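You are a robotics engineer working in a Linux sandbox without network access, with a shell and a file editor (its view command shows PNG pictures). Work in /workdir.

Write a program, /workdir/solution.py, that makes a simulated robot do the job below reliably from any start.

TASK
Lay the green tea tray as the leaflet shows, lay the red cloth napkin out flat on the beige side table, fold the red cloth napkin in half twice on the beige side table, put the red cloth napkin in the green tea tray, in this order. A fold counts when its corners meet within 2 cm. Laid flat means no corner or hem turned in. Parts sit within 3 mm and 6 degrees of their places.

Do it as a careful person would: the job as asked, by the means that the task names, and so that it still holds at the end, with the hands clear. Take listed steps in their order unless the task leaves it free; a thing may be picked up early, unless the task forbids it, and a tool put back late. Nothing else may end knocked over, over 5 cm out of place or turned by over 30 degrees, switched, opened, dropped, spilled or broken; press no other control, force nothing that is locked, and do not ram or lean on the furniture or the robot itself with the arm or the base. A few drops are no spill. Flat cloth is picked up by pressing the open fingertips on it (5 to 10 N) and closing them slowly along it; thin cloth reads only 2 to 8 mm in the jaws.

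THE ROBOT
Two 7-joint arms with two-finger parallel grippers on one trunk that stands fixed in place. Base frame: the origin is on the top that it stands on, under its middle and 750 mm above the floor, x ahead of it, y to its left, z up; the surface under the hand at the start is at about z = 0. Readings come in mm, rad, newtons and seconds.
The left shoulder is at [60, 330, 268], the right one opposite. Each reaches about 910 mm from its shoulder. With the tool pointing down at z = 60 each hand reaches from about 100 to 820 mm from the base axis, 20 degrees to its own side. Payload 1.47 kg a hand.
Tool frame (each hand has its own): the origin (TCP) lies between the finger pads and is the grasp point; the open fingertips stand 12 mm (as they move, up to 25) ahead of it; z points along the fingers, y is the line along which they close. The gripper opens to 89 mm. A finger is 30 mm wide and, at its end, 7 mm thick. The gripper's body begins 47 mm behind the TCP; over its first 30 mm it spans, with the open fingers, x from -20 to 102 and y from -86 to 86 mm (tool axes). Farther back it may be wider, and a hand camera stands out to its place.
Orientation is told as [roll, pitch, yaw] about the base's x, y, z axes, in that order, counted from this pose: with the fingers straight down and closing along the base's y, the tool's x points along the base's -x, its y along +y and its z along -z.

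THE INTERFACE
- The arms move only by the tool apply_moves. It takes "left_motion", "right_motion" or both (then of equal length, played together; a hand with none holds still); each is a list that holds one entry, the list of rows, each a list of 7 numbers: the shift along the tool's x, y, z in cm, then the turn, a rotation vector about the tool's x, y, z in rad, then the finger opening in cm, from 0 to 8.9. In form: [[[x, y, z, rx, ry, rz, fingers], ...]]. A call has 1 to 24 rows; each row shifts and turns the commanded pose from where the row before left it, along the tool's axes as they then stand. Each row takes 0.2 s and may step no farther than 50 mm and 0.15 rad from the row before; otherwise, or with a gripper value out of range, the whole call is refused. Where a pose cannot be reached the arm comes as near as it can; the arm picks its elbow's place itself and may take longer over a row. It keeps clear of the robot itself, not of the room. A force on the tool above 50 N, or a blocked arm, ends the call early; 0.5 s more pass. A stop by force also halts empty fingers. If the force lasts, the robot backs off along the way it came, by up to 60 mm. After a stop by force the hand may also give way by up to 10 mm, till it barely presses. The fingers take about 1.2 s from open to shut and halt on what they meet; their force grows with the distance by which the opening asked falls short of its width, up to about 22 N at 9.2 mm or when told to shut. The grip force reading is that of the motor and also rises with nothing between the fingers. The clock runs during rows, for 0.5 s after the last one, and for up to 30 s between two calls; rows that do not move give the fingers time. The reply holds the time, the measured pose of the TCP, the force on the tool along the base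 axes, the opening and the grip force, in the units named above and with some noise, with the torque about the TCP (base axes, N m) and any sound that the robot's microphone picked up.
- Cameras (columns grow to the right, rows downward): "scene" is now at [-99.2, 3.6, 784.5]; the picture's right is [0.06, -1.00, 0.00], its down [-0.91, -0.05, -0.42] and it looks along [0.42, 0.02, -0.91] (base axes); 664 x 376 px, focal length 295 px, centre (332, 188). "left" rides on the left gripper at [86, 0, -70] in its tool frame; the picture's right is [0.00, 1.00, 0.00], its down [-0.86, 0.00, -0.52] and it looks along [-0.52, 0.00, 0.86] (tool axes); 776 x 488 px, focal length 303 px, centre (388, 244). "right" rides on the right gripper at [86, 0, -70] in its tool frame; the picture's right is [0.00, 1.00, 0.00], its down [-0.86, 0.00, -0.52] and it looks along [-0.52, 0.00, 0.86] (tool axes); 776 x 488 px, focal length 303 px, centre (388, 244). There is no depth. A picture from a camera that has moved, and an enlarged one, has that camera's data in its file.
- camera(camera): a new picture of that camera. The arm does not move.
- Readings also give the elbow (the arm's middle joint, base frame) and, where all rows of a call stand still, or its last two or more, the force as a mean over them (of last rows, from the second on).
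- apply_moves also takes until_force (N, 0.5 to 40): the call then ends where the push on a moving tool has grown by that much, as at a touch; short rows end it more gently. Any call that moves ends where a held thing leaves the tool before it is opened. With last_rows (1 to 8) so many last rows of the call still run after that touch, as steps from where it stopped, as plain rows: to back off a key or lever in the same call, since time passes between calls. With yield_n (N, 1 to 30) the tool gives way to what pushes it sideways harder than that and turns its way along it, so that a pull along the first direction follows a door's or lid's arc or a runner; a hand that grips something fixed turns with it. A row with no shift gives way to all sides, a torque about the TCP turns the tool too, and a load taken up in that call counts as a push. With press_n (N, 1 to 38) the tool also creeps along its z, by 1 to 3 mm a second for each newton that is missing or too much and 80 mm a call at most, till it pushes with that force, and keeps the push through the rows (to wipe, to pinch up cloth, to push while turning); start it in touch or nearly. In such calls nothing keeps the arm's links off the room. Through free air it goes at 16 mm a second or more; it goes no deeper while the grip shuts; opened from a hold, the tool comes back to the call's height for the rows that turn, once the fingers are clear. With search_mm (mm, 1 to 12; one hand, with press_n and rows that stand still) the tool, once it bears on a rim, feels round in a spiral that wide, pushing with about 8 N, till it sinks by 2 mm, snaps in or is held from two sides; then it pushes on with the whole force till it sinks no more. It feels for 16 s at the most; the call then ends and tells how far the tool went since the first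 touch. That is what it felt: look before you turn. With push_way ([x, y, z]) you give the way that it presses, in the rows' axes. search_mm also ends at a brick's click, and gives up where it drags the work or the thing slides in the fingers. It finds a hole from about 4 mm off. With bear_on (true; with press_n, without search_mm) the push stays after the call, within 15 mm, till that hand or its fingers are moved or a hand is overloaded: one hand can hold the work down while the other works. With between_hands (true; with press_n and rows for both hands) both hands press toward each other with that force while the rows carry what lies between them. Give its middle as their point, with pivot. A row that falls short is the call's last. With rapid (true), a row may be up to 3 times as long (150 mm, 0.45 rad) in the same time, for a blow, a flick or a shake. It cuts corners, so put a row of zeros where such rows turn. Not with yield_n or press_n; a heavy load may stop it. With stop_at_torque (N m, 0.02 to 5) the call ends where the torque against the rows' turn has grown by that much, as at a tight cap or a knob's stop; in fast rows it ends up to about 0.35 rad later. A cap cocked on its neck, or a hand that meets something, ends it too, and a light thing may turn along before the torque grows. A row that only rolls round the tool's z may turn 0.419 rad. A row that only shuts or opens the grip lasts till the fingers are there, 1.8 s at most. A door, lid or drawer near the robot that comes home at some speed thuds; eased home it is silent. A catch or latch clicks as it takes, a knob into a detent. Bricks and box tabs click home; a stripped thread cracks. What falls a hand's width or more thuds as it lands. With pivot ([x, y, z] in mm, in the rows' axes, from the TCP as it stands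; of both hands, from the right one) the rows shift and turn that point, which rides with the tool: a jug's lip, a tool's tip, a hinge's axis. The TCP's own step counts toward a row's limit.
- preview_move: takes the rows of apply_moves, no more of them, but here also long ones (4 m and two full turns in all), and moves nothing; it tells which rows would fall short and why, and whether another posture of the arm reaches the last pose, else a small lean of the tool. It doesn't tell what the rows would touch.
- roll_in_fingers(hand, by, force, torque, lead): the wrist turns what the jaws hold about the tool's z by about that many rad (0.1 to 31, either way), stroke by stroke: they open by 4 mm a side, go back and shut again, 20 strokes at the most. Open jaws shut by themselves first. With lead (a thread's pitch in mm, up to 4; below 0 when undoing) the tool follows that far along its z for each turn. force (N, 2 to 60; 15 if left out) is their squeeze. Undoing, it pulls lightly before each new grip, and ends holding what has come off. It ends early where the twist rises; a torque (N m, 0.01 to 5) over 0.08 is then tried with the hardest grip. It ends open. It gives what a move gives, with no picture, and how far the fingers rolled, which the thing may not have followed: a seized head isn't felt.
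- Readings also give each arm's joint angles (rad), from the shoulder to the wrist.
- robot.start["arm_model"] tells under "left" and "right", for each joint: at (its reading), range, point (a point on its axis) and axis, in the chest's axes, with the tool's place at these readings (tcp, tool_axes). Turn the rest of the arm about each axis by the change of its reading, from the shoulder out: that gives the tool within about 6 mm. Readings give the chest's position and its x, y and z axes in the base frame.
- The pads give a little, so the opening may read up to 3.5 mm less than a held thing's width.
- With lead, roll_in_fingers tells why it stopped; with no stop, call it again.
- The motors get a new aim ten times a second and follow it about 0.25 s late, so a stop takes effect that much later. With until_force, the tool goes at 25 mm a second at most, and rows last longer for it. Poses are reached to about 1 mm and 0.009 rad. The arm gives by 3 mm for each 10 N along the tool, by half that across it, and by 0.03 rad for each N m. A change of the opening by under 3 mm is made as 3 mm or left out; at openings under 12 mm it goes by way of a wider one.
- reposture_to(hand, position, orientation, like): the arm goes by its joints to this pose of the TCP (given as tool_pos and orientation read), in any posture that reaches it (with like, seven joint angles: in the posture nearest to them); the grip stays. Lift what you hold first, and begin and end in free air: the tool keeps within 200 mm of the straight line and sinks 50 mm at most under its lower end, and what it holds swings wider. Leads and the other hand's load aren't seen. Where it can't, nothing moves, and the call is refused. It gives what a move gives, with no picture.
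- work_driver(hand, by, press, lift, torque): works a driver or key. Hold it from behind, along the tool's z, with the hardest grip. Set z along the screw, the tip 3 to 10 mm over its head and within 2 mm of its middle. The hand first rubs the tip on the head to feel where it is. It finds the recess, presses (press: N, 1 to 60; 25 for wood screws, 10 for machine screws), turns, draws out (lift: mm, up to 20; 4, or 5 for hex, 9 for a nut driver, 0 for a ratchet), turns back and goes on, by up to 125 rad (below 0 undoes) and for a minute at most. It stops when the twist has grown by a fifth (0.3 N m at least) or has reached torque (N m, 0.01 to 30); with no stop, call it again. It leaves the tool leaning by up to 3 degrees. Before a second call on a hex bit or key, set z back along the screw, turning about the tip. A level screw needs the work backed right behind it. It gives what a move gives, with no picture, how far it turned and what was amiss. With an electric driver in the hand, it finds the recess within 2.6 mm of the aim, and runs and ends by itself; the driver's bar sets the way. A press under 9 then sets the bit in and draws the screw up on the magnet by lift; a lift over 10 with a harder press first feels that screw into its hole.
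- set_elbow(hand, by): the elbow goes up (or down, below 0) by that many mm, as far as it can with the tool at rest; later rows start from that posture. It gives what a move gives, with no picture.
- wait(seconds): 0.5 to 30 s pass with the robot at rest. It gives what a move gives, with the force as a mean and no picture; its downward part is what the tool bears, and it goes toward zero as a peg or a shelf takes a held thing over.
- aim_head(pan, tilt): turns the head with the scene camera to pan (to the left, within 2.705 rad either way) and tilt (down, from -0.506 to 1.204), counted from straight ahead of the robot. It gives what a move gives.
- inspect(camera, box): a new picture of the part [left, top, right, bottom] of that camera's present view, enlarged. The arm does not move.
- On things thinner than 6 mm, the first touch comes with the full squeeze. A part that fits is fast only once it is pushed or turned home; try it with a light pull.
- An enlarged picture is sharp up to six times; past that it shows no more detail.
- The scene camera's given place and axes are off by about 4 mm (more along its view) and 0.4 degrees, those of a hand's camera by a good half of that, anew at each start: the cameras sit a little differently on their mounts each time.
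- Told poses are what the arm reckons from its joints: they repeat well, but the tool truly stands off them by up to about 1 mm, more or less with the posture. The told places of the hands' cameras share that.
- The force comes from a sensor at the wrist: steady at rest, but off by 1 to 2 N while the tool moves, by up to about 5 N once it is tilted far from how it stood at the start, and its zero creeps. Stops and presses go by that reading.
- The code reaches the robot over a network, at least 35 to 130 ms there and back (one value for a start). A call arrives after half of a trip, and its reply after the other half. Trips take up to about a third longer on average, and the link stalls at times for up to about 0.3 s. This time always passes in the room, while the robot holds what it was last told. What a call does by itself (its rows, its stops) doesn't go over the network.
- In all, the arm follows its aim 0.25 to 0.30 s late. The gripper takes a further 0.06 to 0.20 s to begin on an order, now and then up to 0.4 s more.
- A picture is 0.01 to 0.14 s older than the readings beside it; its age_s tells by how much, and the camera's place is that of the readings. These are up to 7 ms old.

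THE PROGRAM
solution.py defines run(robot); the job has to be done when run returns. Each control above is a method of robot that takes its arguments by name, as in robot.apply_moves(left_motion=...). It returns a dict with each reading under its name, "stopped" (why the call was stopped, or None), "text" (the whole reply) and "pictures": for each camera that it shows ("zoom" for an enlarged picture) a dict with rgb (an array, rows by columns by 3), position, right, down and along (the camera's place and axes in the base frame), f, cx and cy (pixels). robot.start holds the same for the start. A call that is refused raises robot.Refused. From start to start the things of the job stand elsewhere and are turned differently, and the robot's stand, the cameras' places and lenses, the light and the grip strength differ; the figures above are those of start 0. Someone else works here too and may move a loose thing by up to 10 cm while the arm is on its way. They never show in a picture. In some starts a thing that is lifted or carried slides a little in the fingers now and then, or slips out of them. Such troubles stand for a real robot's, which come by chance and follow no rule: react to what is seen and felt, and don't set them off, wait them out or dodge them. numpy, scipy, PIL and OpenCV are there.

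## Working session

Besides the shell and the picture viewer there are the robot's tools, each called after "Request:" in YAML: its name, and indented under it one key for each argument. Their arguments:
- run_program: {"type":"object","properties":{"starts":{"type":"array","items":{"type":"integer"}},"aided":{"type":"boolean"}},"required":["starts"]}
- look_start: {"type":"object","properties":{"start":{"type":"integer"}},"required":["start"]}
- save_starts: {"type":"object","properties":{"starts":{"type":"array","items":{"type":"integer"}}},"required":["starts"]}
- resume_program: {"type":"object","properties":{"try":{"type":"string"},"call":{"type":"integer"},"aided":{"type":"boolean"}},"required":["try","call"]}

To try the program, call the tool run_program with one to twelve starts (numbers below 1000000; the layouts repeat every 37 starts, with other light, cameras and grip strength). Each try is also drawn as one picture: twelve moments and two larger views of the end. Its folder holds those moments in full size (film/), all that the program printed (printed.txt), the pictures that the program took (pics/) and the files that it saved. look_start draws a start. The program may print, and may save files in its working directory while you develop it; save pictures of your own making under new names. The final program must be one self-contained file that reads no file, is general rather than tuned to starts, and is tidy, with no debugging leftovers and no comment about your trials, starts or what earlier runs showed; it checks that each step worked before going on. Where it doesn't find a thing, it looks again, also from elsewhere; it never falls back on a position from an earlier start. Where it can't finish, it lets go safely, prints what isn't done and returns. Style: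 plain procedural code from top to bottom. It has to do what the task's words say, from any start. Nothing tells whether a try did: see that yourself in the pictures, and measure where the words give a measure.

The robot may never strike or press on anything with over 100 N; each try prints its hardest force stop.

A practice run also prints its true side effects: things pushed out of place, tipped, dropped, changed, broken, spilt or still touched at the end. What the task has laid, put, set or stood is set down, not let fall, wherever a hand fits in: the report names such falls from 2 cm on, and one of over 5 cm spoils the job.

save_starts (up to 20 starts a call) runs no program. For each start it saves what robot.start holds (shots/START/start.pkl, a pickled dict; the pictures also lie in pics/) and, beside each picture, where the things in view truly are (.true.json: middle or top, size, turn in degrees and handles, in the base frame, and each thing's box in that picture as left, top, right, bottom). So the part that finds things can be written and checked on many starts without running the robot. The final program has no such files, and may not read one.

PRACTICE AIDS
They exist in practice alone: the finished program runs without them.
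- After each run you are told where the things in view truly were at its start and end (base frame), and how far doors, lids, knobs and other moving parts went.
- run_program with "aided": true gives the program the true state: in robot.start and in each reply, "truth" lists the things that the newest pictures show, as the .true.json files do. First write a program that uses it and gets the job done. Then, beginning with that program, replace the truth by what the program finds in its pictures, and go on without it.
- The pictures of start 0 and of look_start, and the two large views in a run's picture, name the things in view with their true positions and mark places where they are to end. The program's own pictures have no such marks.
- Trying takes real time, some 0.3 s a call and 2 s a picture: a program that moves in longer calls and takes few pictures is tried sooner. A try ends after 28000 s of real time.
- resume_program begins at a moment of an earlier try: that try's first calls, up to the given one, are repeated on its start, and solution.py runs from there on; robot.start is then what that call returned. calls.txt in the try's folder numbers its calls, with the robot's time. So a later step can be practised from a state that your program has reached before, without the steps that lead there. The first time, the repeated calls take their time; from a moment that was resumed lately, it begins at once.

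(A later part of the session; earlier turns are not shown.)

```bash
cd /workdir; cat > solution.py <<'E'
import numpy as np, time
def run(robot):
    r=robot.aim_head(pan=-0.45,tilt=0.8)
    r=robot.camera(camera='scene')
    p=r['pictures']['scene']
    def proj(P):
        d=np.array(P)-p['position']; z=d@p['along']
        return p['cx']+p['f']*(d@p['right'])/z, p['cy']+p['f']*(d@p['down'])/z
    tr=[t for t in robot.start['truth'] if t['name']=='tea tray'][0]['top']
    u,v=proj([tr[0]+230,tr[1]-55,120])
    r=robot.inspect(camera='scene',box=[int(u-80),int(v-55),int(u+80),int(v+55)])
    print({k:(v if k!='rgb' else v.shape) for k,v in r['pictures']['zoom'].items()})
    r=robot.inspect(camera='scene',box=[int(u-70),int(v-40),int(u+0),int(v+10)])
    r=robot.inspect(camera='scene',box=[int(u-0),int(v-40),int(u+70),int(v+10)])
    r=robot.inspect(camera='scene',box=[int(u-70),int(v-0),int(u+0),int(v+50)])
    r=robot.inspect(camera='scene',box=[int(u-0),int(v-0),int(u+70),int(v+50)])
    print({k:(v if k!='rgb' else v.shape) for k,v in r['pictures']['zoom'].items()})
    print(r['truth'])
    r=robot.apply_moves(left_motion=[[[0,0,-1,0,0,0,8.9]]])
    print(r['text'], r['pictures'].keys())
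E
```

```text
(no output)
```

Request:
run_program:
  starts: [4]
  aided: true

```text
start 4: the program ran to its end; ended at 3 s after 8 calls; force stops 0; side effects: none; picture: runs/005_start4/film.png
truly, at the start (base frame, mm): wooden cup holder middle [410.0, 523.0, 8.0], turned -105.0 degrees; white tea beaker middle [666.0, 399.0, 38.0], turned 117.0 degrees; wooden cup holder middle [410.0, 377.0, 8.0], turned -113.0 degrees; white tea beaker middle [557.0, 339.0, 38.0], turned -7.0 degrees; brass sugar pot middle [467.0, 279.0, 24.0], turned -162.0 degrees; sugar pot lid middle [550.0, 451.0, 15.0], turned -118.0 degrees; red cloth napkin middle [306.0, 333.0, 24.0], its own corners [[352.0, 344.0, 1.0], [345.0, 229.0, 1.0], [351.0, 341.0, 57.0], [196.0, 416.0, 31.0]], 19% lying open; beige side table top [347.0, 46.0, 0.0], turned -90.0 degrees; tea tray top [372.0, -284.0, 4.0], turned -90.0 degrees; tea tray leaflet middle [641.0, -339.0, 133.0], turned -90.0 degrees; green tea tray middle [372.0, -284.0, 10.0], turned -90.0 degrees
truly, at the end (base frame, mm): wooden cup holder middle [410.0, 523.0, 8.0], turned -105.0 degrees; white tea beaker middle [666.0, 399.0, 38.0], turned 117.0 degrees; wooden cup holder middle [410.0, 377.0, 8.0], turned -113.0 degrees; white tea beaker middle [557.0, 339.0, 38.0], turned -7.0 degrees; brass sugar pot middle [467.0, 279.0, 24.0], turned -162.0 degrees; sugar pot lid middle [550.0, 451.0, 15.0], turned -118.0 degrees; red cloth napkin middle [306.0, 333.0, 24.0], its own corners [[352.0, 344.0, 1.0], [345.0, 229.0, 1.0], [351.0, 341.0, 57.0], [196.0, 416.0, 31.0]], 19% lying open; beige side table top [347.0, 46.0, 0.0], turned -90.0 degrees; tea tray top [372.0, -284.0, 4.0], turned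 -90.0 degrees; tea tray leaflet middle [641.0, -339.0, 133.0], turned -90.0 degrees; green tea tray middle [372.0, -284.0, 10.0], turned -90.0 degrees
: 121.4, 'cy': 105.3, 'age_s': 0.035, 'rgb': (376, 664, 3)}
[{'name': 'wooden cup holder', 'centre': [410.0, 523.0, 8.0], 'size': [60.0, 60.0, 15.0], 'yaw': -105.0, 'tilt': 0, 'foot_top_z': [0.0, 15.0]}, {'name': 'white tea beaker', 'centre': [666.0, 399.0, 38.0], 'size': [56.0, 55.0, 76.0], 'yaw': 117.0, 'tilt': 0, 'foot_top_z': [0.0, 76.0]}, {'name': 'wooden cup holder', 'centre': [410.0, 377.0, 8.0], 'size': [60.0, 60.0, 15.0], 'yaw': -113.0, 'tilt': 0, 'foot_top_z': [0.0, 15.0]}, {'name': 'white tea beaker', 'centre': [557.0, 339.0, 38.0], 'size': [56.0, 55.0, 76.0], 'yaw': -7.0, 'tilt': 0, 'foot_top_z': [0.0, 76.0]}, {'name': 'brass sugar pot', 'centre': [467.0, 279.0, 24.0], 'size': [54.0, 54.0, 48.0], 'yaw': -162.0, 'tilt': 0, 'foot_top_z': [0.0, 48.0]}, {'name': 'sugar pot lid', 'centre': [550.0, 451.0, 15.0], 'size': [56.0, 56.0, 30.0], 'yaw': -118.0, 'tilt': 0, 'foot_top_z': [0.0, 30.0]}, {'name': 'red cloth napkin', 'centre': [306.0, 333.0, 24.0], 'corners': [[345.0, 229.0, 1.0], [373.0, 265.0, 4.0], [218.0, 427.0, 17.0], [188.0, 410.0, 21.0]], 'top_z': 70.0, 'own_corners': [[352.0, 344.0, 1.0], [345.0, 229.0, 1.0], [351.0, 341.0, 57.0], [196.0, 416.0, 31.0]], 'lies_open': 0.19}, {'name': 'beige side table', 'top': [347.0, 46.0, 0.0], 'size': [1180.0, 780.0], 'yaw': -90.0}, {'name': 'tea tray', 'top': [372.0, -284.0, 4.0], 'size': [244.0, 309.0], 'yaw': -90.0}, {'name': 'tea tray leaflet', 'centre': [641.0, -339.0, 133.0], 'size': [420.0, 193.0, 265.0], 'yaw': -90.0, 'tilt': 0, 'foot_top_z': [0.0, 265.0]}, {'name': 'green tea tray', 'centre': [372.0, -284.0, 10.0], 'size': [250.0, 315.0, 20.0], 'yaw': -90.0, 'tilt':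 0, 'foot_top_z': [0.0, 20.0]}]
clock: 2.8
left_tool_pos: [431.9, 473.2, 283.3]
left_orientation: [0.0, -0.002, 0.0]
left_wrist_force: [0.1, 0.1, 0.0]
left_torque: [-0.02, 0.02, 0.0]
left_gripper_width: 88.9
left_grip_force: 0.1
left_joint angles: [-0.473, -0.271, 0.094, 2.161, 0.026, 1.25, 2.751]
left_elbow: [37.1, 312.9, 563.9]
right_tool_pos: [498.6, 0.1, 318.5]
right_orientation: [-0.002, -0.002, -0.002]
right_wrist_force: [-0.1, -0.1, -0.1]
right_torque: [0.01, -0.01, 0.0]
right_gripper_width: 88.9
right_grip_force: 0.0
right_joint angles: [0.33, 0.264, 0.377, 1.47, -0.099, 1.428, -2.429]
right_elbow: [170.0, -272.1, 538.0]
left joints allow a turn about the tool's z of: [6.283, -0.349]
chest position: [-0.1, 0.1, 268.2]
chest axes: [[1.0, 0.0, 0.0], [0.0, 1.0, 0.0], [0.0, 0.0, 1.0]]
head pan, tilt: [-0.452, 0.799] dict_keys([])
```

```bash
cd /workdir; ls runs/005_start4 runs/005_start4/pics; cat runs/005_start4/calls.txt; python3 -c "
import cv2,numpy as np,glob
f=sorted(glob.glob('runs/005_start4/pics/*zoom.png')); print(f)
im=[cv2.imread(x) for x in f]; print([i.shape for i in im])
im=[cv2.resize(i,(664,376)) for i in im]
cv2.imwrite('v/a.png',np.vstack([np.hstack([im[0],im[0]*0]),np.hstack(im[1:3]),np.hstack(im[3:5])]))"
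```

```text
runs/005_start4:
calls.txt
film
film.png
pics
printed.txt
solution.py

runs/005_start4/pics:
000_left.json
000_left.png
000_right.json
000_right.png
000_scene.json
000_scene.png
002_scene.json
002_scene.png
003_zoom.json
003_zoom.png
004_zoom.json
004_zoom.png
005_zoom.json
005_zoom.png
006_zoom.json
006_zoom.png
007_zoom.json
007_zoom.png
1 1.4 s aim_head
2 1.5 s camera
3 1.6 s inspect
4 1.7 s inspect
5 1.8 s inspect
6 1.8 s inspect
7 1.9 s inspect
8 2.8 s apply_moves
['runs/005_start4/pics/003_zoom.png', 'runs/005_start4/pics/004_zoom.png', 'runs/005_start4/pics/005_zoom.png', 'runs/005_start4/pics/006_zoom.png', 'runs/005_start4/pics/007_zoom.png']
[(376, 664, 3), (376, 664, 3), (376, 664, 3), (376, 664, 3), (376, 664, 3)]
```

View /workdir/v/a.png

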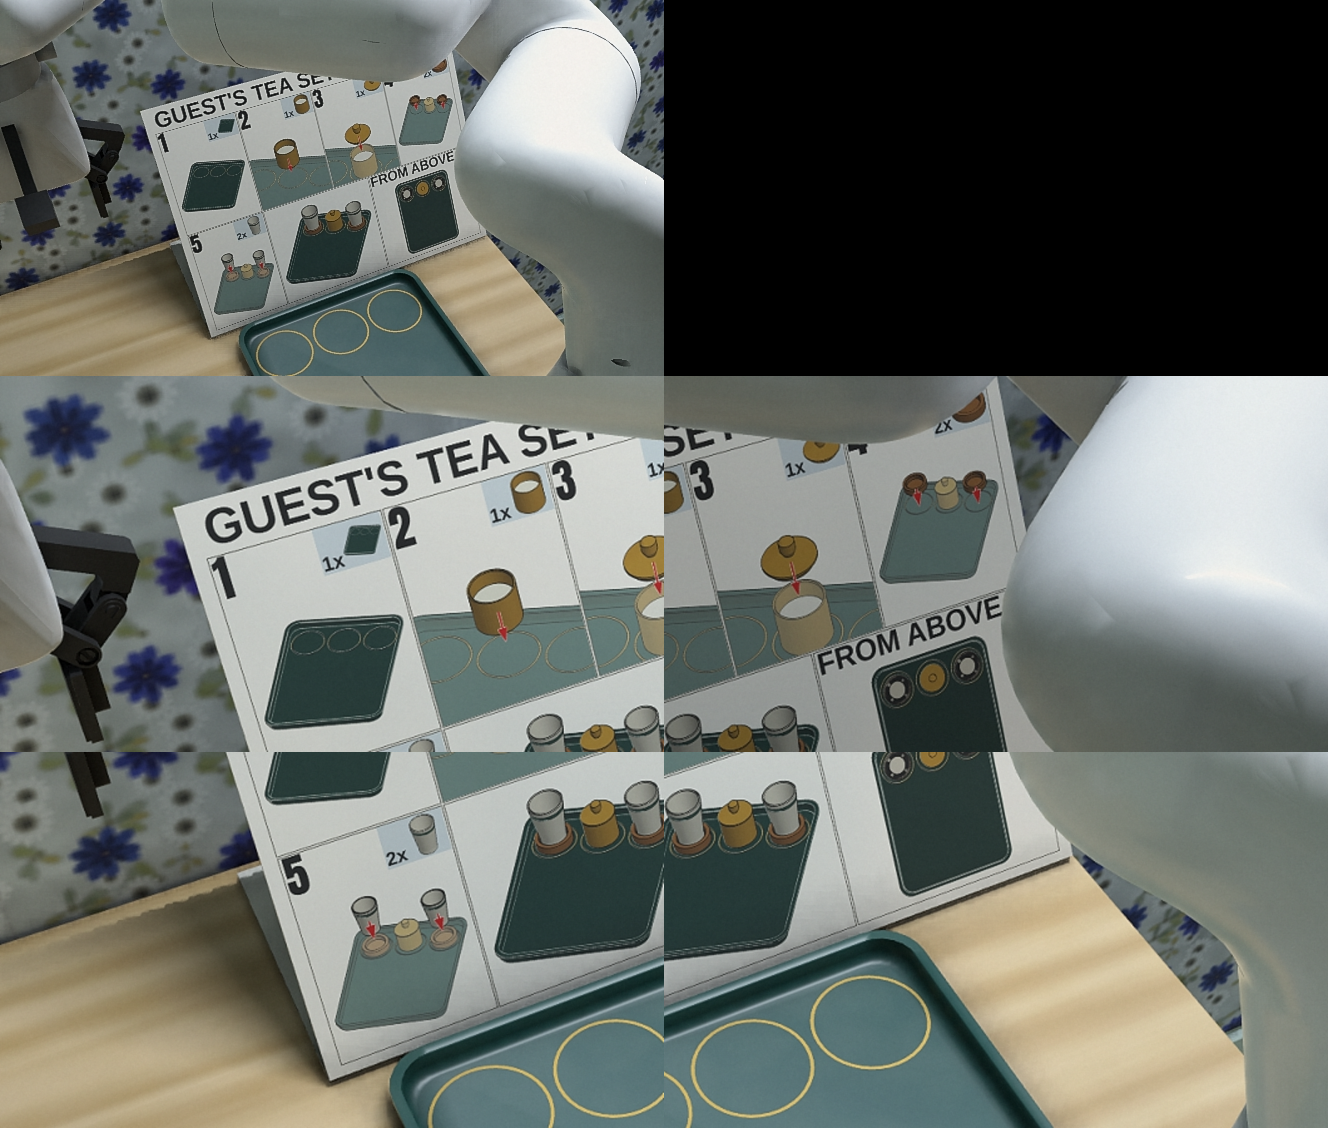

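```bash
cd /workdir; cat > leaf.py <<'E'
import pickle, numpy as np, cv2, json, glob
out=[]
for s in range(37):
    d=pickle.load(open(f'shots/{s}/start.pkl','rb'))
    T=json.load(open(f'shots/{s}/pics/000_scene.true.json'))['things']
    tr=[t for t in T if t['name']=='tea tray'][0]['top']
    p=d['pictures']['scene']
    a,b=np.meshgrid(np.linspace(0,1,190),np.linspace(280,-310,280),indexing='ij')
    P=np.stack([tr[0]+172+96*(1-a)*1.05,tr[1]-30+b,265*(1-a)*1.05],-1)-p['position']
    z=P@p['along']
    u=p['cx']+p['f']*(P@p['right'])/z; v=p['cy']+p['f']*(P@p['down'])/z
    im=cv2.remap(p['rgb'][:,:,::-1],u.astype('f'),v.astype('f'),cv2.INTER_CUBIC)
    cv2.putText(im,str(s),(2,185),0,.6,(0,0,255),2)
    out.append(im)
while len(out)<42: out.append(out[0]*0)
cv2.imwrite('v/a.png',np.vstack([np.hstack(out[i:i+7]) for i in range(0,42,7)]))
E
python3 leaf.py
```

```text
(no output)
```

View /workdir/v/a.png

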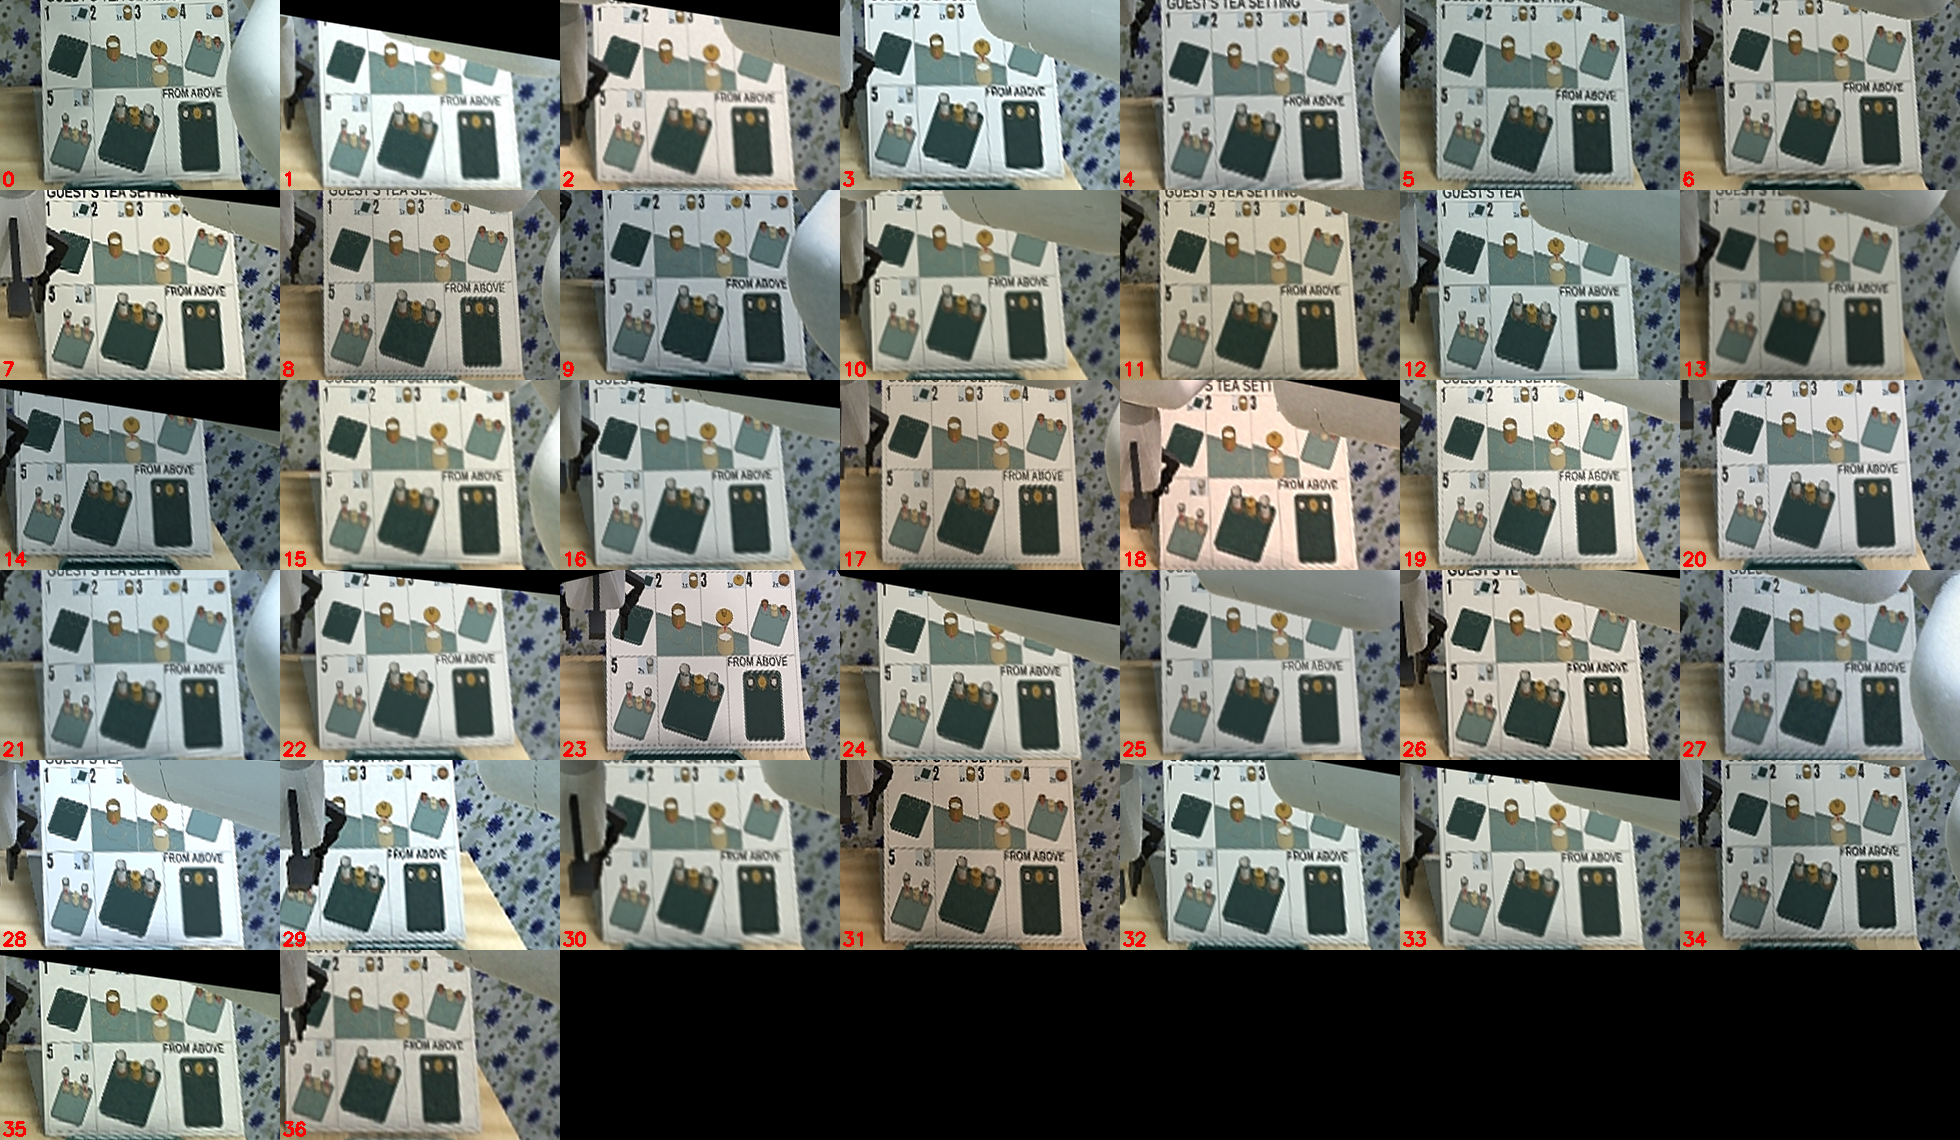

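```bash
mkdir -p /workdir/src; cd /workdir; cat > kin.py <<'E'
import pickle, numpy as np
from scipy.spatial.transform import Rotation as Rot
np.set_printoptions(precision=3,suppress=True,linewidth=150)
for s in (0,1,13):
  d=pickle.load(open(f'shots/{s}/start.pkl','rb'))
  for h in ('left','right'):
    m=d['arm_model'][h]
    P=np.array(m['point']);A=np.array(m['axis']);A/=np.linalg.norm(A,axis=1)[:,None]
    R=np.eye(3);t=np.zeros(3);P0=[];A0=[]
    for i in range(7):
        P0.append(R@P[i]+t);A0.append(R@A[i])
        Ri=Rot.from_rotvec(A[i]*(0-m['at'][i])).as_matrix()
        t=t+R@(P[i]-Ri@P[i]);R=R@Ri
    print(s,h,m['at']); 
    if s==0: print(np.hstack([P0,A0]))
    print(R@np.array(m['tcp'])+t, (R@np.array(m['tool_axes']).T).ravel())
E
python3 kin.py; for s in $(seq 0 36); do python3 -c "
import pickle;d=pickle.load(open('shots/$s/start.pkl','rb'));print($s,d['left_joint angles'],d['right_joint angles'],d['left_orientation'][2],d['right_orientation'][2])"; done | awk 'NR%4==2 || NR==32'
```

```text
0 left [-0.74944, -0.30875, 0.29601, 2.23943, 0.09146, 1.19712, 2.63911]
[[ 60.    330.      0.      0.      0.     -1.   ]
 [ 60.    330.      0.     -0.      1.      0.   ]
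 [ 60.036 330.062 293.046  -0.      0.     -1.   ]
 [112.523 329.966 292.997  -0.      1.     -0.   ]
 [ 34.953 329.977 635.488  -0.     -0.     -1.   ]
 [ 34.953 329.977 635.488  -0.      1.     -0.   ]
 [-41.013 330.026 732.493  -0.     -0.     -1.   ]]
[-40.996 330.087 882.294] [-1.  0.  0. -0. -1.  0.  0.  0.  1.]
0 right [0.6428, 0.23614, 0.11484, 1.41389, -0.02705, 1.49278, -2.38587]
[[  60.    -330.       0.       0.       0.       1.   ]
 [  60.    -330.       0.      -0.       1.       0.   ]
 [  60.024 -330.016  293.038    0.       0.       1.   ]
 [ 112.53  -330.037  293.042   -0.       1.      -0.   ]
 [  35.085 -329.914  635.525    0.       0.       1.   ]
 [  35.085 -329.914  635.525   -0.       1.      -0.   ]
 [ -40.862 -329.974  732.449    0.       0.       1.   ]]
[ -40.793 -329.968  882.249] [-1. -0.  0.  0. -1.  0.  0.  0.  1.]
1 left [0.36163, -0.46199, -0.08866, 2.27573, -0.04067, 1.32715, -2.85047]
[-40.999 330.064 882.254] [-1.  0. -0. -0. -1.  0. -0.  0.  1.]
1 right [0.56077, -0.09512, -0.04869, 2.0738, -0.00524, 1.16274, -2.62724]
[ -41.137 -329.993  882.324] [-1.  0. -0. -0. -1.  0. -0.  0.  1.]
13 left [-1.17565, -0.63024, -0.06231, 2.56162, -0.03857, 1.21056, 1.92911]
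[-40.965 329.922 882.294] [-1.  0. -0. -0. -1.  0. -0.  0.  1.]
13 right [0.73531, 0.31364, 0.07487, 1.49522, -0.02339, 1.33238, -2.32897]
[ -40.934 -330.03   882.384] [-1.  0. -0. -0. -1.  0. -0.  0.  1.]
1 [0.361, -0.463, -0.089, 2.276, -0.04, 1.326, -2.85] [0.56, -0.096, -0.049, 2.073, -0.005, 1.162, -2.627] -0.002 0.0
5 [-0.733, -0.476, 0.131, 2.377, 0.063, 1.239, 2.505] [0.745, 0.115, 0.145, 1.623, -0.017, 1.405, -2.25] -0.002 0.0
9 [-0.831, -0.611, 0.565, 2.304, 0.318, 1.381, 2.728] [0.293, 0.276, 0.412, 1.545, -0.113, 1.342, -2.426] 0.0 0.0
13 [-1.176, -0.63, -0.063, 2.562, -0.038, 1.211, 1.929] [0.735, 0.314, 0.075, 1.496, -0.023, 1.332, -2.328] 0.0 0.0
17 [-1.044, -0.356, 0.515, 2.026, 0.175, 1.429, 2.56] [0.682, 0.276, 0.093, 1.658, -0.026, 1.208, -2.36] 0.0 -0.002
21 [-1.155, -0.408, 0.538, 2.035, 0.206, 1.464, 2.464] [0.628, 0.206, 0.11, 1.468, -0.024, 1.466, -2.4] -0.002 -0.004
25 [-0.833, -0.403, 0.218, 2.173, 0.087, 1.363, 2.492] [0.798, 0.084, 0.068, 1.752, -0.007, 1.306, -2.274] 0.0 -0.002
29 [0.67, -0.262, -0.257, 2.264, -0.073, 1.133, -2.69] [1.077, -0.415, -0.403, 2.115, -0.162, 1.414, -2.412] 0.0 0.0
31 [-1.107, -0.628, -0.099, 2.25, -0.058, 1.518, 1.958] [0.534, 0.176, 0.19, 1.649, -0.035, 1.321, -2.412] 0.0 0.002
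33 [0.382, -0.447, -0.094, 2.199, -0.042, 1.389, -2.838] [0.862, -0.284, -0.197, 2.115, -0.058, 1.306, -2.457] 0.0 0.004
```

```bash
cd /workdir; cat > src/base.py <<'E'
import time

import cv2
import numpy as np
from scipy import ndimage
from scipy.optimize import least_squares
from scipy.spatial.transform import Rotation

HANDS = ("left", "right")
SHOULDER = {"left": np.array([60.0, 330.0]), "right": np.array([60.0, -330.0])}
DOWN = np.diag([-1.0, 1.0, -1.0])
OPEN = 89.0
now = {}


def rot(v):
    return Rotation.from_rotvec(v).as_matrix()


def rotvec(m):
    return Rotation.from_matrix(m).as_rotvec()


def wrap(a):
    return (a + np.pi) % (2 * np.pi) - np.pi


def unit(v):
    v = np.asarray(v, float)
    return v / (np.linalg.norm(v) + 1e-12)


def heading(a):
    return np.array([np.cos(a), np.sin(a)])


def at(xy, z):
    return np.array([xy[0], xy[1], z], float)


def call(name, **args):
    reply = getattr(now["robot"], name)(**args)
    now["reply"] = reply
    return reply


def position(hand):
    return np.array(now["reply"][hand + "_tool_pos"], float)


def attitude(hand):
    return Rotation.from_euler("xyz", now["reply"][hand + "_orientation"]).as_matrix() @ DOWN


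def width(hand):
    return now["reply"][hand + "_gripper_width"]


def force(hand):
    return np.array(now["reply"][hand + "_wrist_force"], float)


def azimuth(hand, p):
    d = np.asarray(p)[:2] - SHOULDER[hand]
    return np.arctan2(d[1], d[0])


def tool(yaw, lean=(0.0, 0.0)):
    """Tool axes for a hand that points down, turned by yaw, then leant by a level rotation vector."""
    return rot([lean[0], lean[1], 0.0]) @ rot([0.0, 0.0, yaw]) @ DOWN


def yaw_and_lean(hand):
    r = attitude(hand)
    axis = np.cross([0.0, 0.0, -1.0], r[:, 2])
    lean = unit(axis) * np.arccos(np.clip(-r[2, 2], -1, 1))
    level = rot(-lean) @ r
    return np.arctan2(-level[1, 0], -level[0, 0]), lean[:2]


def twist(hand, p, yaw):
    """How far the wrist is from its stop: both 0 and 2 pi are out of range."""
    return (azimuth(hand, p) - yaw) % (2 * np.pi)


def plan(hand, stops):
    """Unwrapped states [x, y, z, yaw, lean x, lean y, opening], from the present one through the stops."""
    p = position(hand)
    yaw, lean = yaw_and_lean(hand)
    wrist = now["reply"][hand + "_joint angles"][6]
    w = np.pi + (wrist if hand == "right" else -wrist)
    yaw = azimuth(hand, p) - w + wrap(yaw - azimuth(hand, p) + w)
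    states = [np.array([*p, yaw, *lean, now["grip"][hand]])]
    for stop in stops:
        s = states[-1].copy()
        s[:3] = stop.get("p", s[:3])
        if "yaw" in stop:
            s[3] = azimuth(hand, s) - twist(hand, s, stop["yaw"])
        s[3] += stop.get("turn", 0.0)
        s[4:6] = stop.get("lean", s[4:6])
        s[6] = stop.get("grip", s[6])
        states.append(s)
    return states


def rows_for(hand, states):
    rows = []
    for a, b in zip(states[:-1], states[1:]):
        ra, rb = tool(a[3], a[4:6]), tool(b[3], b[4:6])
        rows.append([*(ra.T @ (b[:3] - a[:3]) / 10), *rotvec(ra.T @ rb), b[6] / 10])
    return [[float(v) for v in row] for row in rows]


def move(paths, step=45.0, **options):
    """Move one hand or both through lists of stops (dicts of p, yaw, lean, grip, step, rows)."""
    plans = {h: plan(h, stops) for h, stops in paths.items()}
    tracks = {h: [plans[h][0]] for h in plans}
    for k in range(max(len(s) for s in paths.values())):
        count = 1
        for h, stops in paths.items():
            if k < len(stops):
                d = plans[h][k + 1] - plans[h][k]
                turn = np.hypot(d[3], np.linalg.norm(d[4:6]))
                count = max(count, np.linalg.norm(d[:3]) / stops[k].get("step", step), turn / 0.14, stops[k].get("rows", 1))
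        count = int(np.ceil(count - 1e-6))
        for h in plans:
            a, b = plans[h][min(k, len(paths[h]))], plans[h][min(k + 1, len(paths[h]))]
            tracks[h] += [a + (b - a) * (i + 1) / count for i in range(count)]
    rows = {h: rows_for(h, tracks[h]) for h in plans}
    total = len(next(iter(rows.values())))
    for i in range(0, total, 24):
        reply = call("apply_moves", **{h + "_motion": [rows[h][i:i + 24]] for h in rows}, **options)
        for h in rows:
            now["grip"][h] = float(tracks[h][min(i + 24, total)][6])
        if reply["stopped"]:
            break
    return reply


def go(hand, step=45.0, options=None, **stop):
    return move({hand: [stop]}, step, **(options or {}))


def picture(camera):
    return call("camera", camera=camera)["pictures"][camera]


def project(pic, points):
    d = np.asarray(points, float) - pic["position"]
    depth = np.maximum(d @ pic["along"], 1e-3)
    return np.stack([pic["cx"] + pic["f"] * (d @ pic["right"]) / depth, pic["cy"] + pic["f"] * (d @ pic["down"]) / depth], -1)


def rays(pic, pixels):
    pixels = np.asarray(pixels, float)
    u, v = (pixels[..., :1] - pic["cx"]) / pic["f"], (pixels[..., 1:] - pic["cy"]) / pic["f"]
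    return u * pic["right"] + v * pic["down"] + pic["along"]


def on_plane(pic, pixels, z=0.0):
    d = rays(pic, pixels)
    return pic["position"] + d * ((z - pic["position"][2]) / d[..., 2:])


def zoom(camera, pic, points, margin=8):
    uv = project(pic, points)
    h, w = pic["rgb"].shape[:2]
    lo, hi = np.maximum(uv.min(0) - margin, 0), np.minimum(uv.max(0) + margin, [w, h])
    return call("inspect", camera=camera, box=[int(lo[0]), int(lo[1]), int(hi[0]), int(hi[1])])["pictures"]["zoom"]


def begin(robot):
    now.update(robot=robot, reply=robot.start)
    now["grip"] = {h: OPEN if width(h) > 85 else (0.0 if robot.start[h + "_grip_force"] > 5 else width(h)) for h in HANDS}

E
cat > src/dev.py <<'E'

def truth(name):
    return [t for t in now["reply"].get("truth", []) if name in t["name"]]


def box3(c, r, z0, z1):
    return [[c[0] + a, c[1] + b, z] for a in (-r, r) for b in (-r, r) for z in (z0, z1)]


def say(tag, hand):
    r = now["reply"]
    print(tag, "t", r["clock"], hand[0], r[hand + "_tool_pos"], r[hand + "_orientation"], "F", r[hand + "_wrist_force"], "w", width(hand), r[hand + "_grip_force"], r["stopped"] or "")

E
cat > exp.py <<'E'

def run(robot):
    begin(robot)
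    T=robot.start['truth']
    tray=truth('tea tray')[0]['top']
    nap=truth('napkin')[0]
    t0=time.time()
    r=go('right',p=[tray[0]+105,tray[1],160],yaw=0.3); say('tray','right'); print(r['text'][-400:])
    print(time.time()-t0)
    pic=picture('right')
    zoom('right',pic,box3([tray[0]+105,tray[1]],60,0,5))
    go('left',p=[500,230,170],yaw=0.3); say('a','left')
    pic=picture('left')
    for t in T:
        if any(k in t['name'] for k in ('pot','holder','beaker')) and t['centre'][1]<300:
            zoom('left',pic,box3(t['centre'],30,0,t['foot_top_z'][1]))
    print(time.time()-t0)
    go('left',p=[nap['centre'][0]+0,nap['centre'][1],200],yaw=1.57); say('a','left')
    pic=picture('left')
    zoom('left',pic,box3(nap['centre'],110,0,50))
    for i in range(4):
        go('right',p=[tray[0]+105,tray[1],150],yaw=0.3); say('tray','right')
    print(time.time()-t0)
E
cat src/base.py src/dev.py exp.py > solution.py
cat > sheet.py <<'E'
import sys,glob,cv2,numpy as np
# sheet.py out cols width files...
out,cols,w=sys.argv[1],int(sys.argv[2]),int(sys.argv[3])
fs=[f for a in sys.argv[4:] for f in sorted(glob.glob(a))]
ims=[]
for f in fs:
    im=cv2.imread(f); im=cv2.resize(im,(w,int(round(w*im.shape[0]/im.shape[1]))),interpolation=cv2.INTER_AREA)
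    cv2.putText(im,f.split('/')[-1][:-4],(3,14),0,.45,(255,0,255),1); ims.append(im)
h=max(i.shape[0] for i in ims)
ims=[np.vstack([i,np.zeros((h-i.shape[0],w,3),np.uint8)]) for i in ims]
while len(ims)%cols: ims.append(ims[0]*0)
cv2.imwrite(out,np.vstack([np.hstack(ims[i:i+cols]) for i in range(0,len(ims),cols)]))
print(len(fs))
E
```

```text
(no output)
```

Request:
run_program:
  starts: [1]
  aided: true

```text
start 1: the program crashed; ended at 10 s after 4 calls; force stops 0; side effects: none; picture: runs/006_start1/film.png
truly, at the start (base frame, mm): wooden cup holder middle [440.0, 414.0, 8.0], turned 67.0 degrees; white tea beaker middle [633.0, 362.0, 38.0], turned -83.0 degrees; wooden cup holder middle [496.0, 270.0, 8.0], turned -118.0 degrees; white tea beaker middle [585.0, 268.0, 38.0], turned 5.0 degrees; brass sugar pot middle [442.0, 153.0, 24.0], turned -93.0 degrees; sugar pot lid middle [617.0, 171.0, 15.0], turned 130.0 degrees; red cloth napkin middle [264.0, 314.0, 25.0], its own corners [[317.0, 306.0, 1.0], [294.0, 205.0, 1.0], [325.0, 301.0, 43.0], [232.0, 416.0, 5.0]], 18% lying open; beige side table top [347.0, -104.0, 0.0], turned -90.0 degrees; tea tray top [372.0, -434.0, 4.0], turned -90.0 degrees; green tea tray middle [372.0, -434.0, 10.0], turned -90.0 degrees
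truly, at the end (base frame, mm): wooden cup holder middle [440.0, 414.0, 8.0], turned 67.0 degrees; white tea beaker middle [633.0, 362.0, 38.0], turned -83.0 degrees; wooden cup holder middle [496.0, 270.0, 8.0], turned -118.0 degrees; white tea beaker middle [585.0, 268.0, 38.0], turned 5.0 degrees; brass sugar pot middle [442.0, 153.0, 24.0], turned -93.0 degrees; sugar pot lid middle [617.0, 171.0, 15.0], turned 130.0 degrees; red cloth napkin middle [264.0, 314.0, 25.0], its own corners [[317.0, 306.0, 1.0], [294.0, 205.0, 1.0], [325.0, 301.0, 43.0], [232.0, 416.0, 5.0]], 18% lying open; beige side table top [347.0, -104.0, 0.0], turned -90.0 degrees; tea tray top [372.0, -434.0, 4.0], turned -90.0 degrees; green tea tray middle [372.0, -434.0, 10.0], turned -90.0 degrees; tea tray leaflet middle [651.0, -487.0, 133.0], turned -90.0 degrees
tray t 9.8 r [477.6, -434.0, 159.0] [0.002, 0.0, 0.3] F [-0.2, -0.1, -0.3] w 88.8 0.1 
-0.2, -0.1, -0.3]
right_torque: [0.01, -0.03, 0.01]
right_gripper_width: 88.8
right_grip_force: 0.1
right_joint angles: [-0.183, -0.042, -0.061, 2.299, 0.0, 0.885, 2.597]
right_elbow: [99.0, -341.0, 563.0]
right joints allow a turn about the tool's z of: [0.349, -5.585]
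chest position: [0.1, 0.0, 268.0]
chest axes: [[1.0, 0.0, 0.0], [0.0, 1.0, 0.0], [0.0, 0.0, 1.0]]
head pan, tilt: [-0.209, 1.166]
15.091649055480957
Traceback (most recent call last):
  File "solution.py", line 200, in run
    go('left',p=[500,230,170],yaw=0.3); say('a','left')
    ~~^^^^^^^^^^^^^^^^^^^^^^^^^^^^^^^^
  File "solution.py", line 141, in go
    return move({hand: [stop]}, step, **(options or {}))
  File "solution.py", line 116, in move
    plans = {h: plan(h, stops) for h, stops in paths.items()}
                ~~~~^^^^^^^^^^
  File "solution.py", line 88, in plan
    p = position(hand)
  File "solution.py", line 48, in position
    return np.array(now["reply"][hand + "_tool_pos"], float)
                    ~~~~~~~~~~~~^^^^^^^^^^^^^^^^^^^^
KeyError: 'left_tool_pos'
```

```bash
cd /workdir; python3 - <<'E'
s=open('src/base.py').read()
s=s.replace('''    now["reply"] = reply
''','''    now["reply"] = {**now["reply"], **reply}
''')
open('src/base.py','w').write(s)
s=open('exp.py').read()
s=s.replace("160],yaw=0.3","160],yaw=-0.6").replace("150],yaw=0.3","150],yaw=-0.6")
open('exp.py','w').write(s)
E
cat src/base.py src/dev.py exp.py > solution.py
```

```text
(no output)
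```

Request:
run_program:
  starts: [1]
  aided: true

```text
start 1: the program ran to its end; ended at 10 s after 16 calls; force stops 0; side effects: none; picture: runs/007_start1/film.png
truly, at the start (base frame, mm): wooden cup holder middle [440.0, 414.0, 8.0], turned 67.0 degrees; white tea beaker middle [633.0, 362.0, 38.0], turned -83.0 degrees; wooden cup holder middle [496.0, 270.0, 8.0], turned -118.0 degrees; white tea beaker middle [585.0, 268.0, 38.0], turned 5.0 degrees; brass sugar pot middle [442.0, 153.0, 24.0], turned -93.0 degrees; sugar pot lid middle [617.0, 171.0, 15.0], turned 130.0 degrees; red cloth napkin middle [264.0, 314.0, 25.0], its own corners [[317.0, 306.0, 1.0], [294.0, 205.0, 1.0], [325.0, 301.0, 43.0], [232.0, 416.0, 5.0]], 18% lying open; beige side table top [347.0, -104.0, 0.0], turned -90.0 degrees; tea tray top [372.0, -434.0, 4.0], turned -90.0 degrees; green tea tray middle [372.0, -434.0, 10.0], turned -90.0 degrees
truly, at the end (base frame, mm): wooden cup holder middle [440.0, 414.0, 8.0], turned 67.0 degrees; white tea beaker middle [633.0, 362.0, 38.0], turned -83.0 degrees; wooden cup holder middle [496.0, 270.0, 8.0], turned -118.0 degrees; white tea beaker middle [585.0, 268.0, 38.0], turned 5.0 degrees; brass sugar pot middle [442.0, 153.0, 24.0], turned -93.0 degrees; sugar pot lid middle [617.0, 171.0, 15.0], turned 130.0 degrees; red cloth napkin middle [264.0, 314.0, 25.0], its own corners [[317.0, 306.0, 1.0], [294.0, 205.0, 1.0], [325.0, 301.0, 43.0], [232.0, 416.0, 5.0]], 18% lying open; beige side table top [347.0, -104.0, 0.0], turned -90.0 degrees; tea tray top [372.0, -434.0, 4.0], turned -90.0 degrees; green tea tray middle [372.0, -434.0, 10.0], turned -90.0 degrees; tea tray leaflet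 middle [651.0, -487.0, 133.0], turned -90.0 degrees
tray t 2.2 r [476.8, -434.4, 160.1] [0.005, 0.0, -0.597] F [0.0, 0.2, 0.0] w 88.8 0.1 
 [0.0, 0.2, 0.0]
right_torque: [-0.04, -0.01, 0.01]
right_gripper_width: 88.8
right_grip_force: 0.1
right_joint angles: [0.188, -0.051, -0.433, 2.3, -0.021, 0.887, -2.775]
right_elbow: [95.9, -345.0, 563.0]
right joints allow a turn about the tool's z of: [5.76, -0.175]
chest position: [0.1, 0.0, 268.0]
chest axes: [[1.0, 0.0, 0.0], [0.0, 1.0, 0.0], [0.0, 0.0, 1.0]]
head pan, tilt: [-0.209, 1.166]
2.5390098094940186
a t 3.8 l [500.3, 230.4, 170.1] [0.004, 0.005, 0.298] F [-0.1, -0.2, -0.1] w 88.8 0.1 
10.435824632644653
a t 6.9 l [262.9, 313.4, 198.1] [0.0, 0.0, 1.578] F [0.1, 0.0, 0.0] w 88.8 0.1 
tray t 7.9 r [477.3, -434.2, 150.0] [0.003, 0.0, -0.604] F [0.0, 0.4, 0.2] w 88.8 0.2 
tray t 8.7 r [477.4, -434.1, 150.2] [0.003, -0.002, -0.604] F [-0.3, 0.4, -0.3] w 88.8 0.1 
tray t 9.5 r [476.4, -433.7, 150.4] [0.003, -0.002, -0.595] F [-0.3, -0.5, -0.3] w 88.8 0.1 
tray t 10.3 r [477.6, -434.1, 149.1] [0.003, -0.002, -0.603] F [-0.3, 0.0, -0.2] w 88.8 0.0 
18.912180423736572
```

```bash
cd /workdir; d=$(ls -d runs/* | tail -1); ls $d/pics/*.png; python3 sheet.py v/a.png 3 640 "$d/pics/00[1-9]*.png" "$d/pics/01*.png"
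```

```text
runs/007_start1/pics/000_left.png
runs/007_start1/pics/000_right.png
runs/007_start1/pics/000_scene.png
runs/007_start1/pics/002_right.png
runs/007_start1/pics/003_zoom.png
runs/007_start1/pics/005_left.png
runs/007_start1/pics/006_zoom.png
runs/007_start1/pics/007_zoom.png
runs/007_start1/pics/008_zoom.png
runs/007_start1/pics/009_zoom.png
runs/007_start1/pics/012_left.png
runs/007_start1/pics/013_zoom.png
9
```

View /workdir/v/a.png

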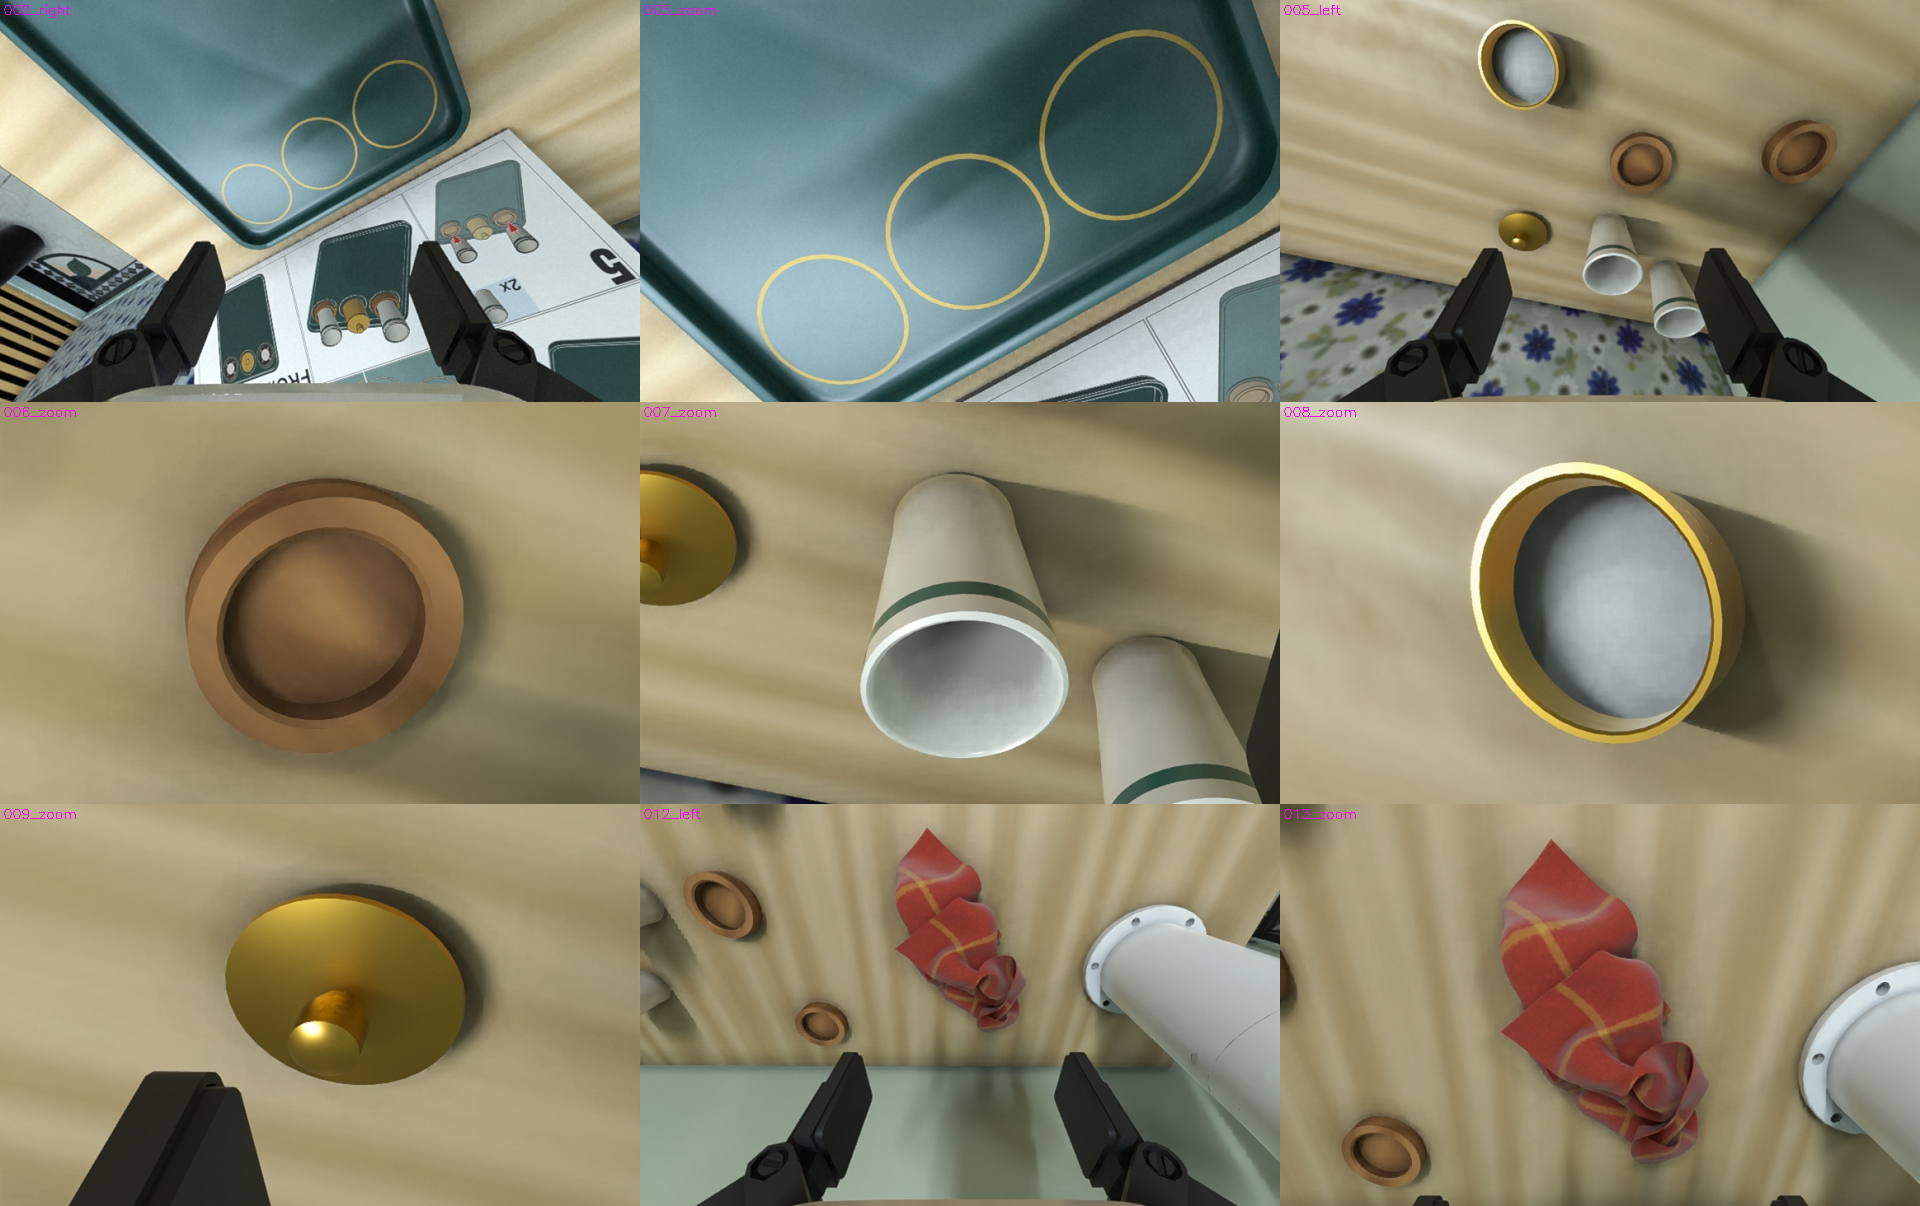

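```bash
cd /workdir; cat >> src/dev.py <<'E'

def nap(tag=""):
    t = truth("napkin")
    if not t:
        print(tag, "napkin not seen"); return None
    t = t[0]
    print(tag, "nap", np.array(t["own_corners"]).astype(int).tolist(), "top", t["top_z"], "open", t["lies_open"], {k: v for k, v in t.items() if k not in ("name", "centre", "corners", "top_z", "own_corners", "lies_open", "box")})
    return np.array(t["own_corners"])

E
cat > exp.py <<'E'

def pinch(hand, xy, yaw, gap=40.0, press=7.0):
    go(hand,p=at(xy,90),yaw=yaw,grip=gap)
    go(hand,p=at(xy,36))
    go(hand,p=at(xy,10),step=4,options=dict(until_force=4)); say('touch',hand)
    call('apply_moves',**{hand+'_motion':[[[0,0,0,0,0,0,gap/10]]*3]},press_n=press); say('press',hand)
    rows=[[0,0,0,0,0,0,float(g)] for g in np.linspace(gap/10,0,11)[1:]]+[[0]*7]*3
    r=call('apply_moves',**{hand+'_motion':[rows]},press_n=press); say('shut',hand); print(r['text'][:200] if not r['text'].startswith('clock') else '')
    now['grip'][hand]=0.0

def run(robot):
    begin(robot)
    t0=time.time()
    C=nap('start')
    c=np.array(truth('napkin')[0]['centre'])
    d=unit(c[:2]-C[1][:2])
    xy=C[1][:2]+d*22
    yaw=np.arctan2(d[1],d[0])-np.pi/2+np.pi
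    print(xy,yaw)
    go('right',p=[350,-330,300],yaw=-1.0)
    go('left',p=at(xy,200),yaw=yaw)
    pinch('left',xy,yaw,gap=36)
    picture('left')
    go('left',p=at(xy,80),step=15); say('lift','left')
    picture('left'); nap('lift')
    go('left',p=at(xy,480),step=35); say('lift','left')
    go('left',p=[400,0,480],step=35); say('lift','left')
    call('aim_head',pan=0.0,tilt=0.9)
    p=picture('scene'); nap('hang')
    zoom('scene',p,box3([400,0],120,0,500))
    picture('left')
    print(time.time()-t0)
E
cat src/base.py src/dev.py exp.py > solution.py
```

```text
(no output)
```

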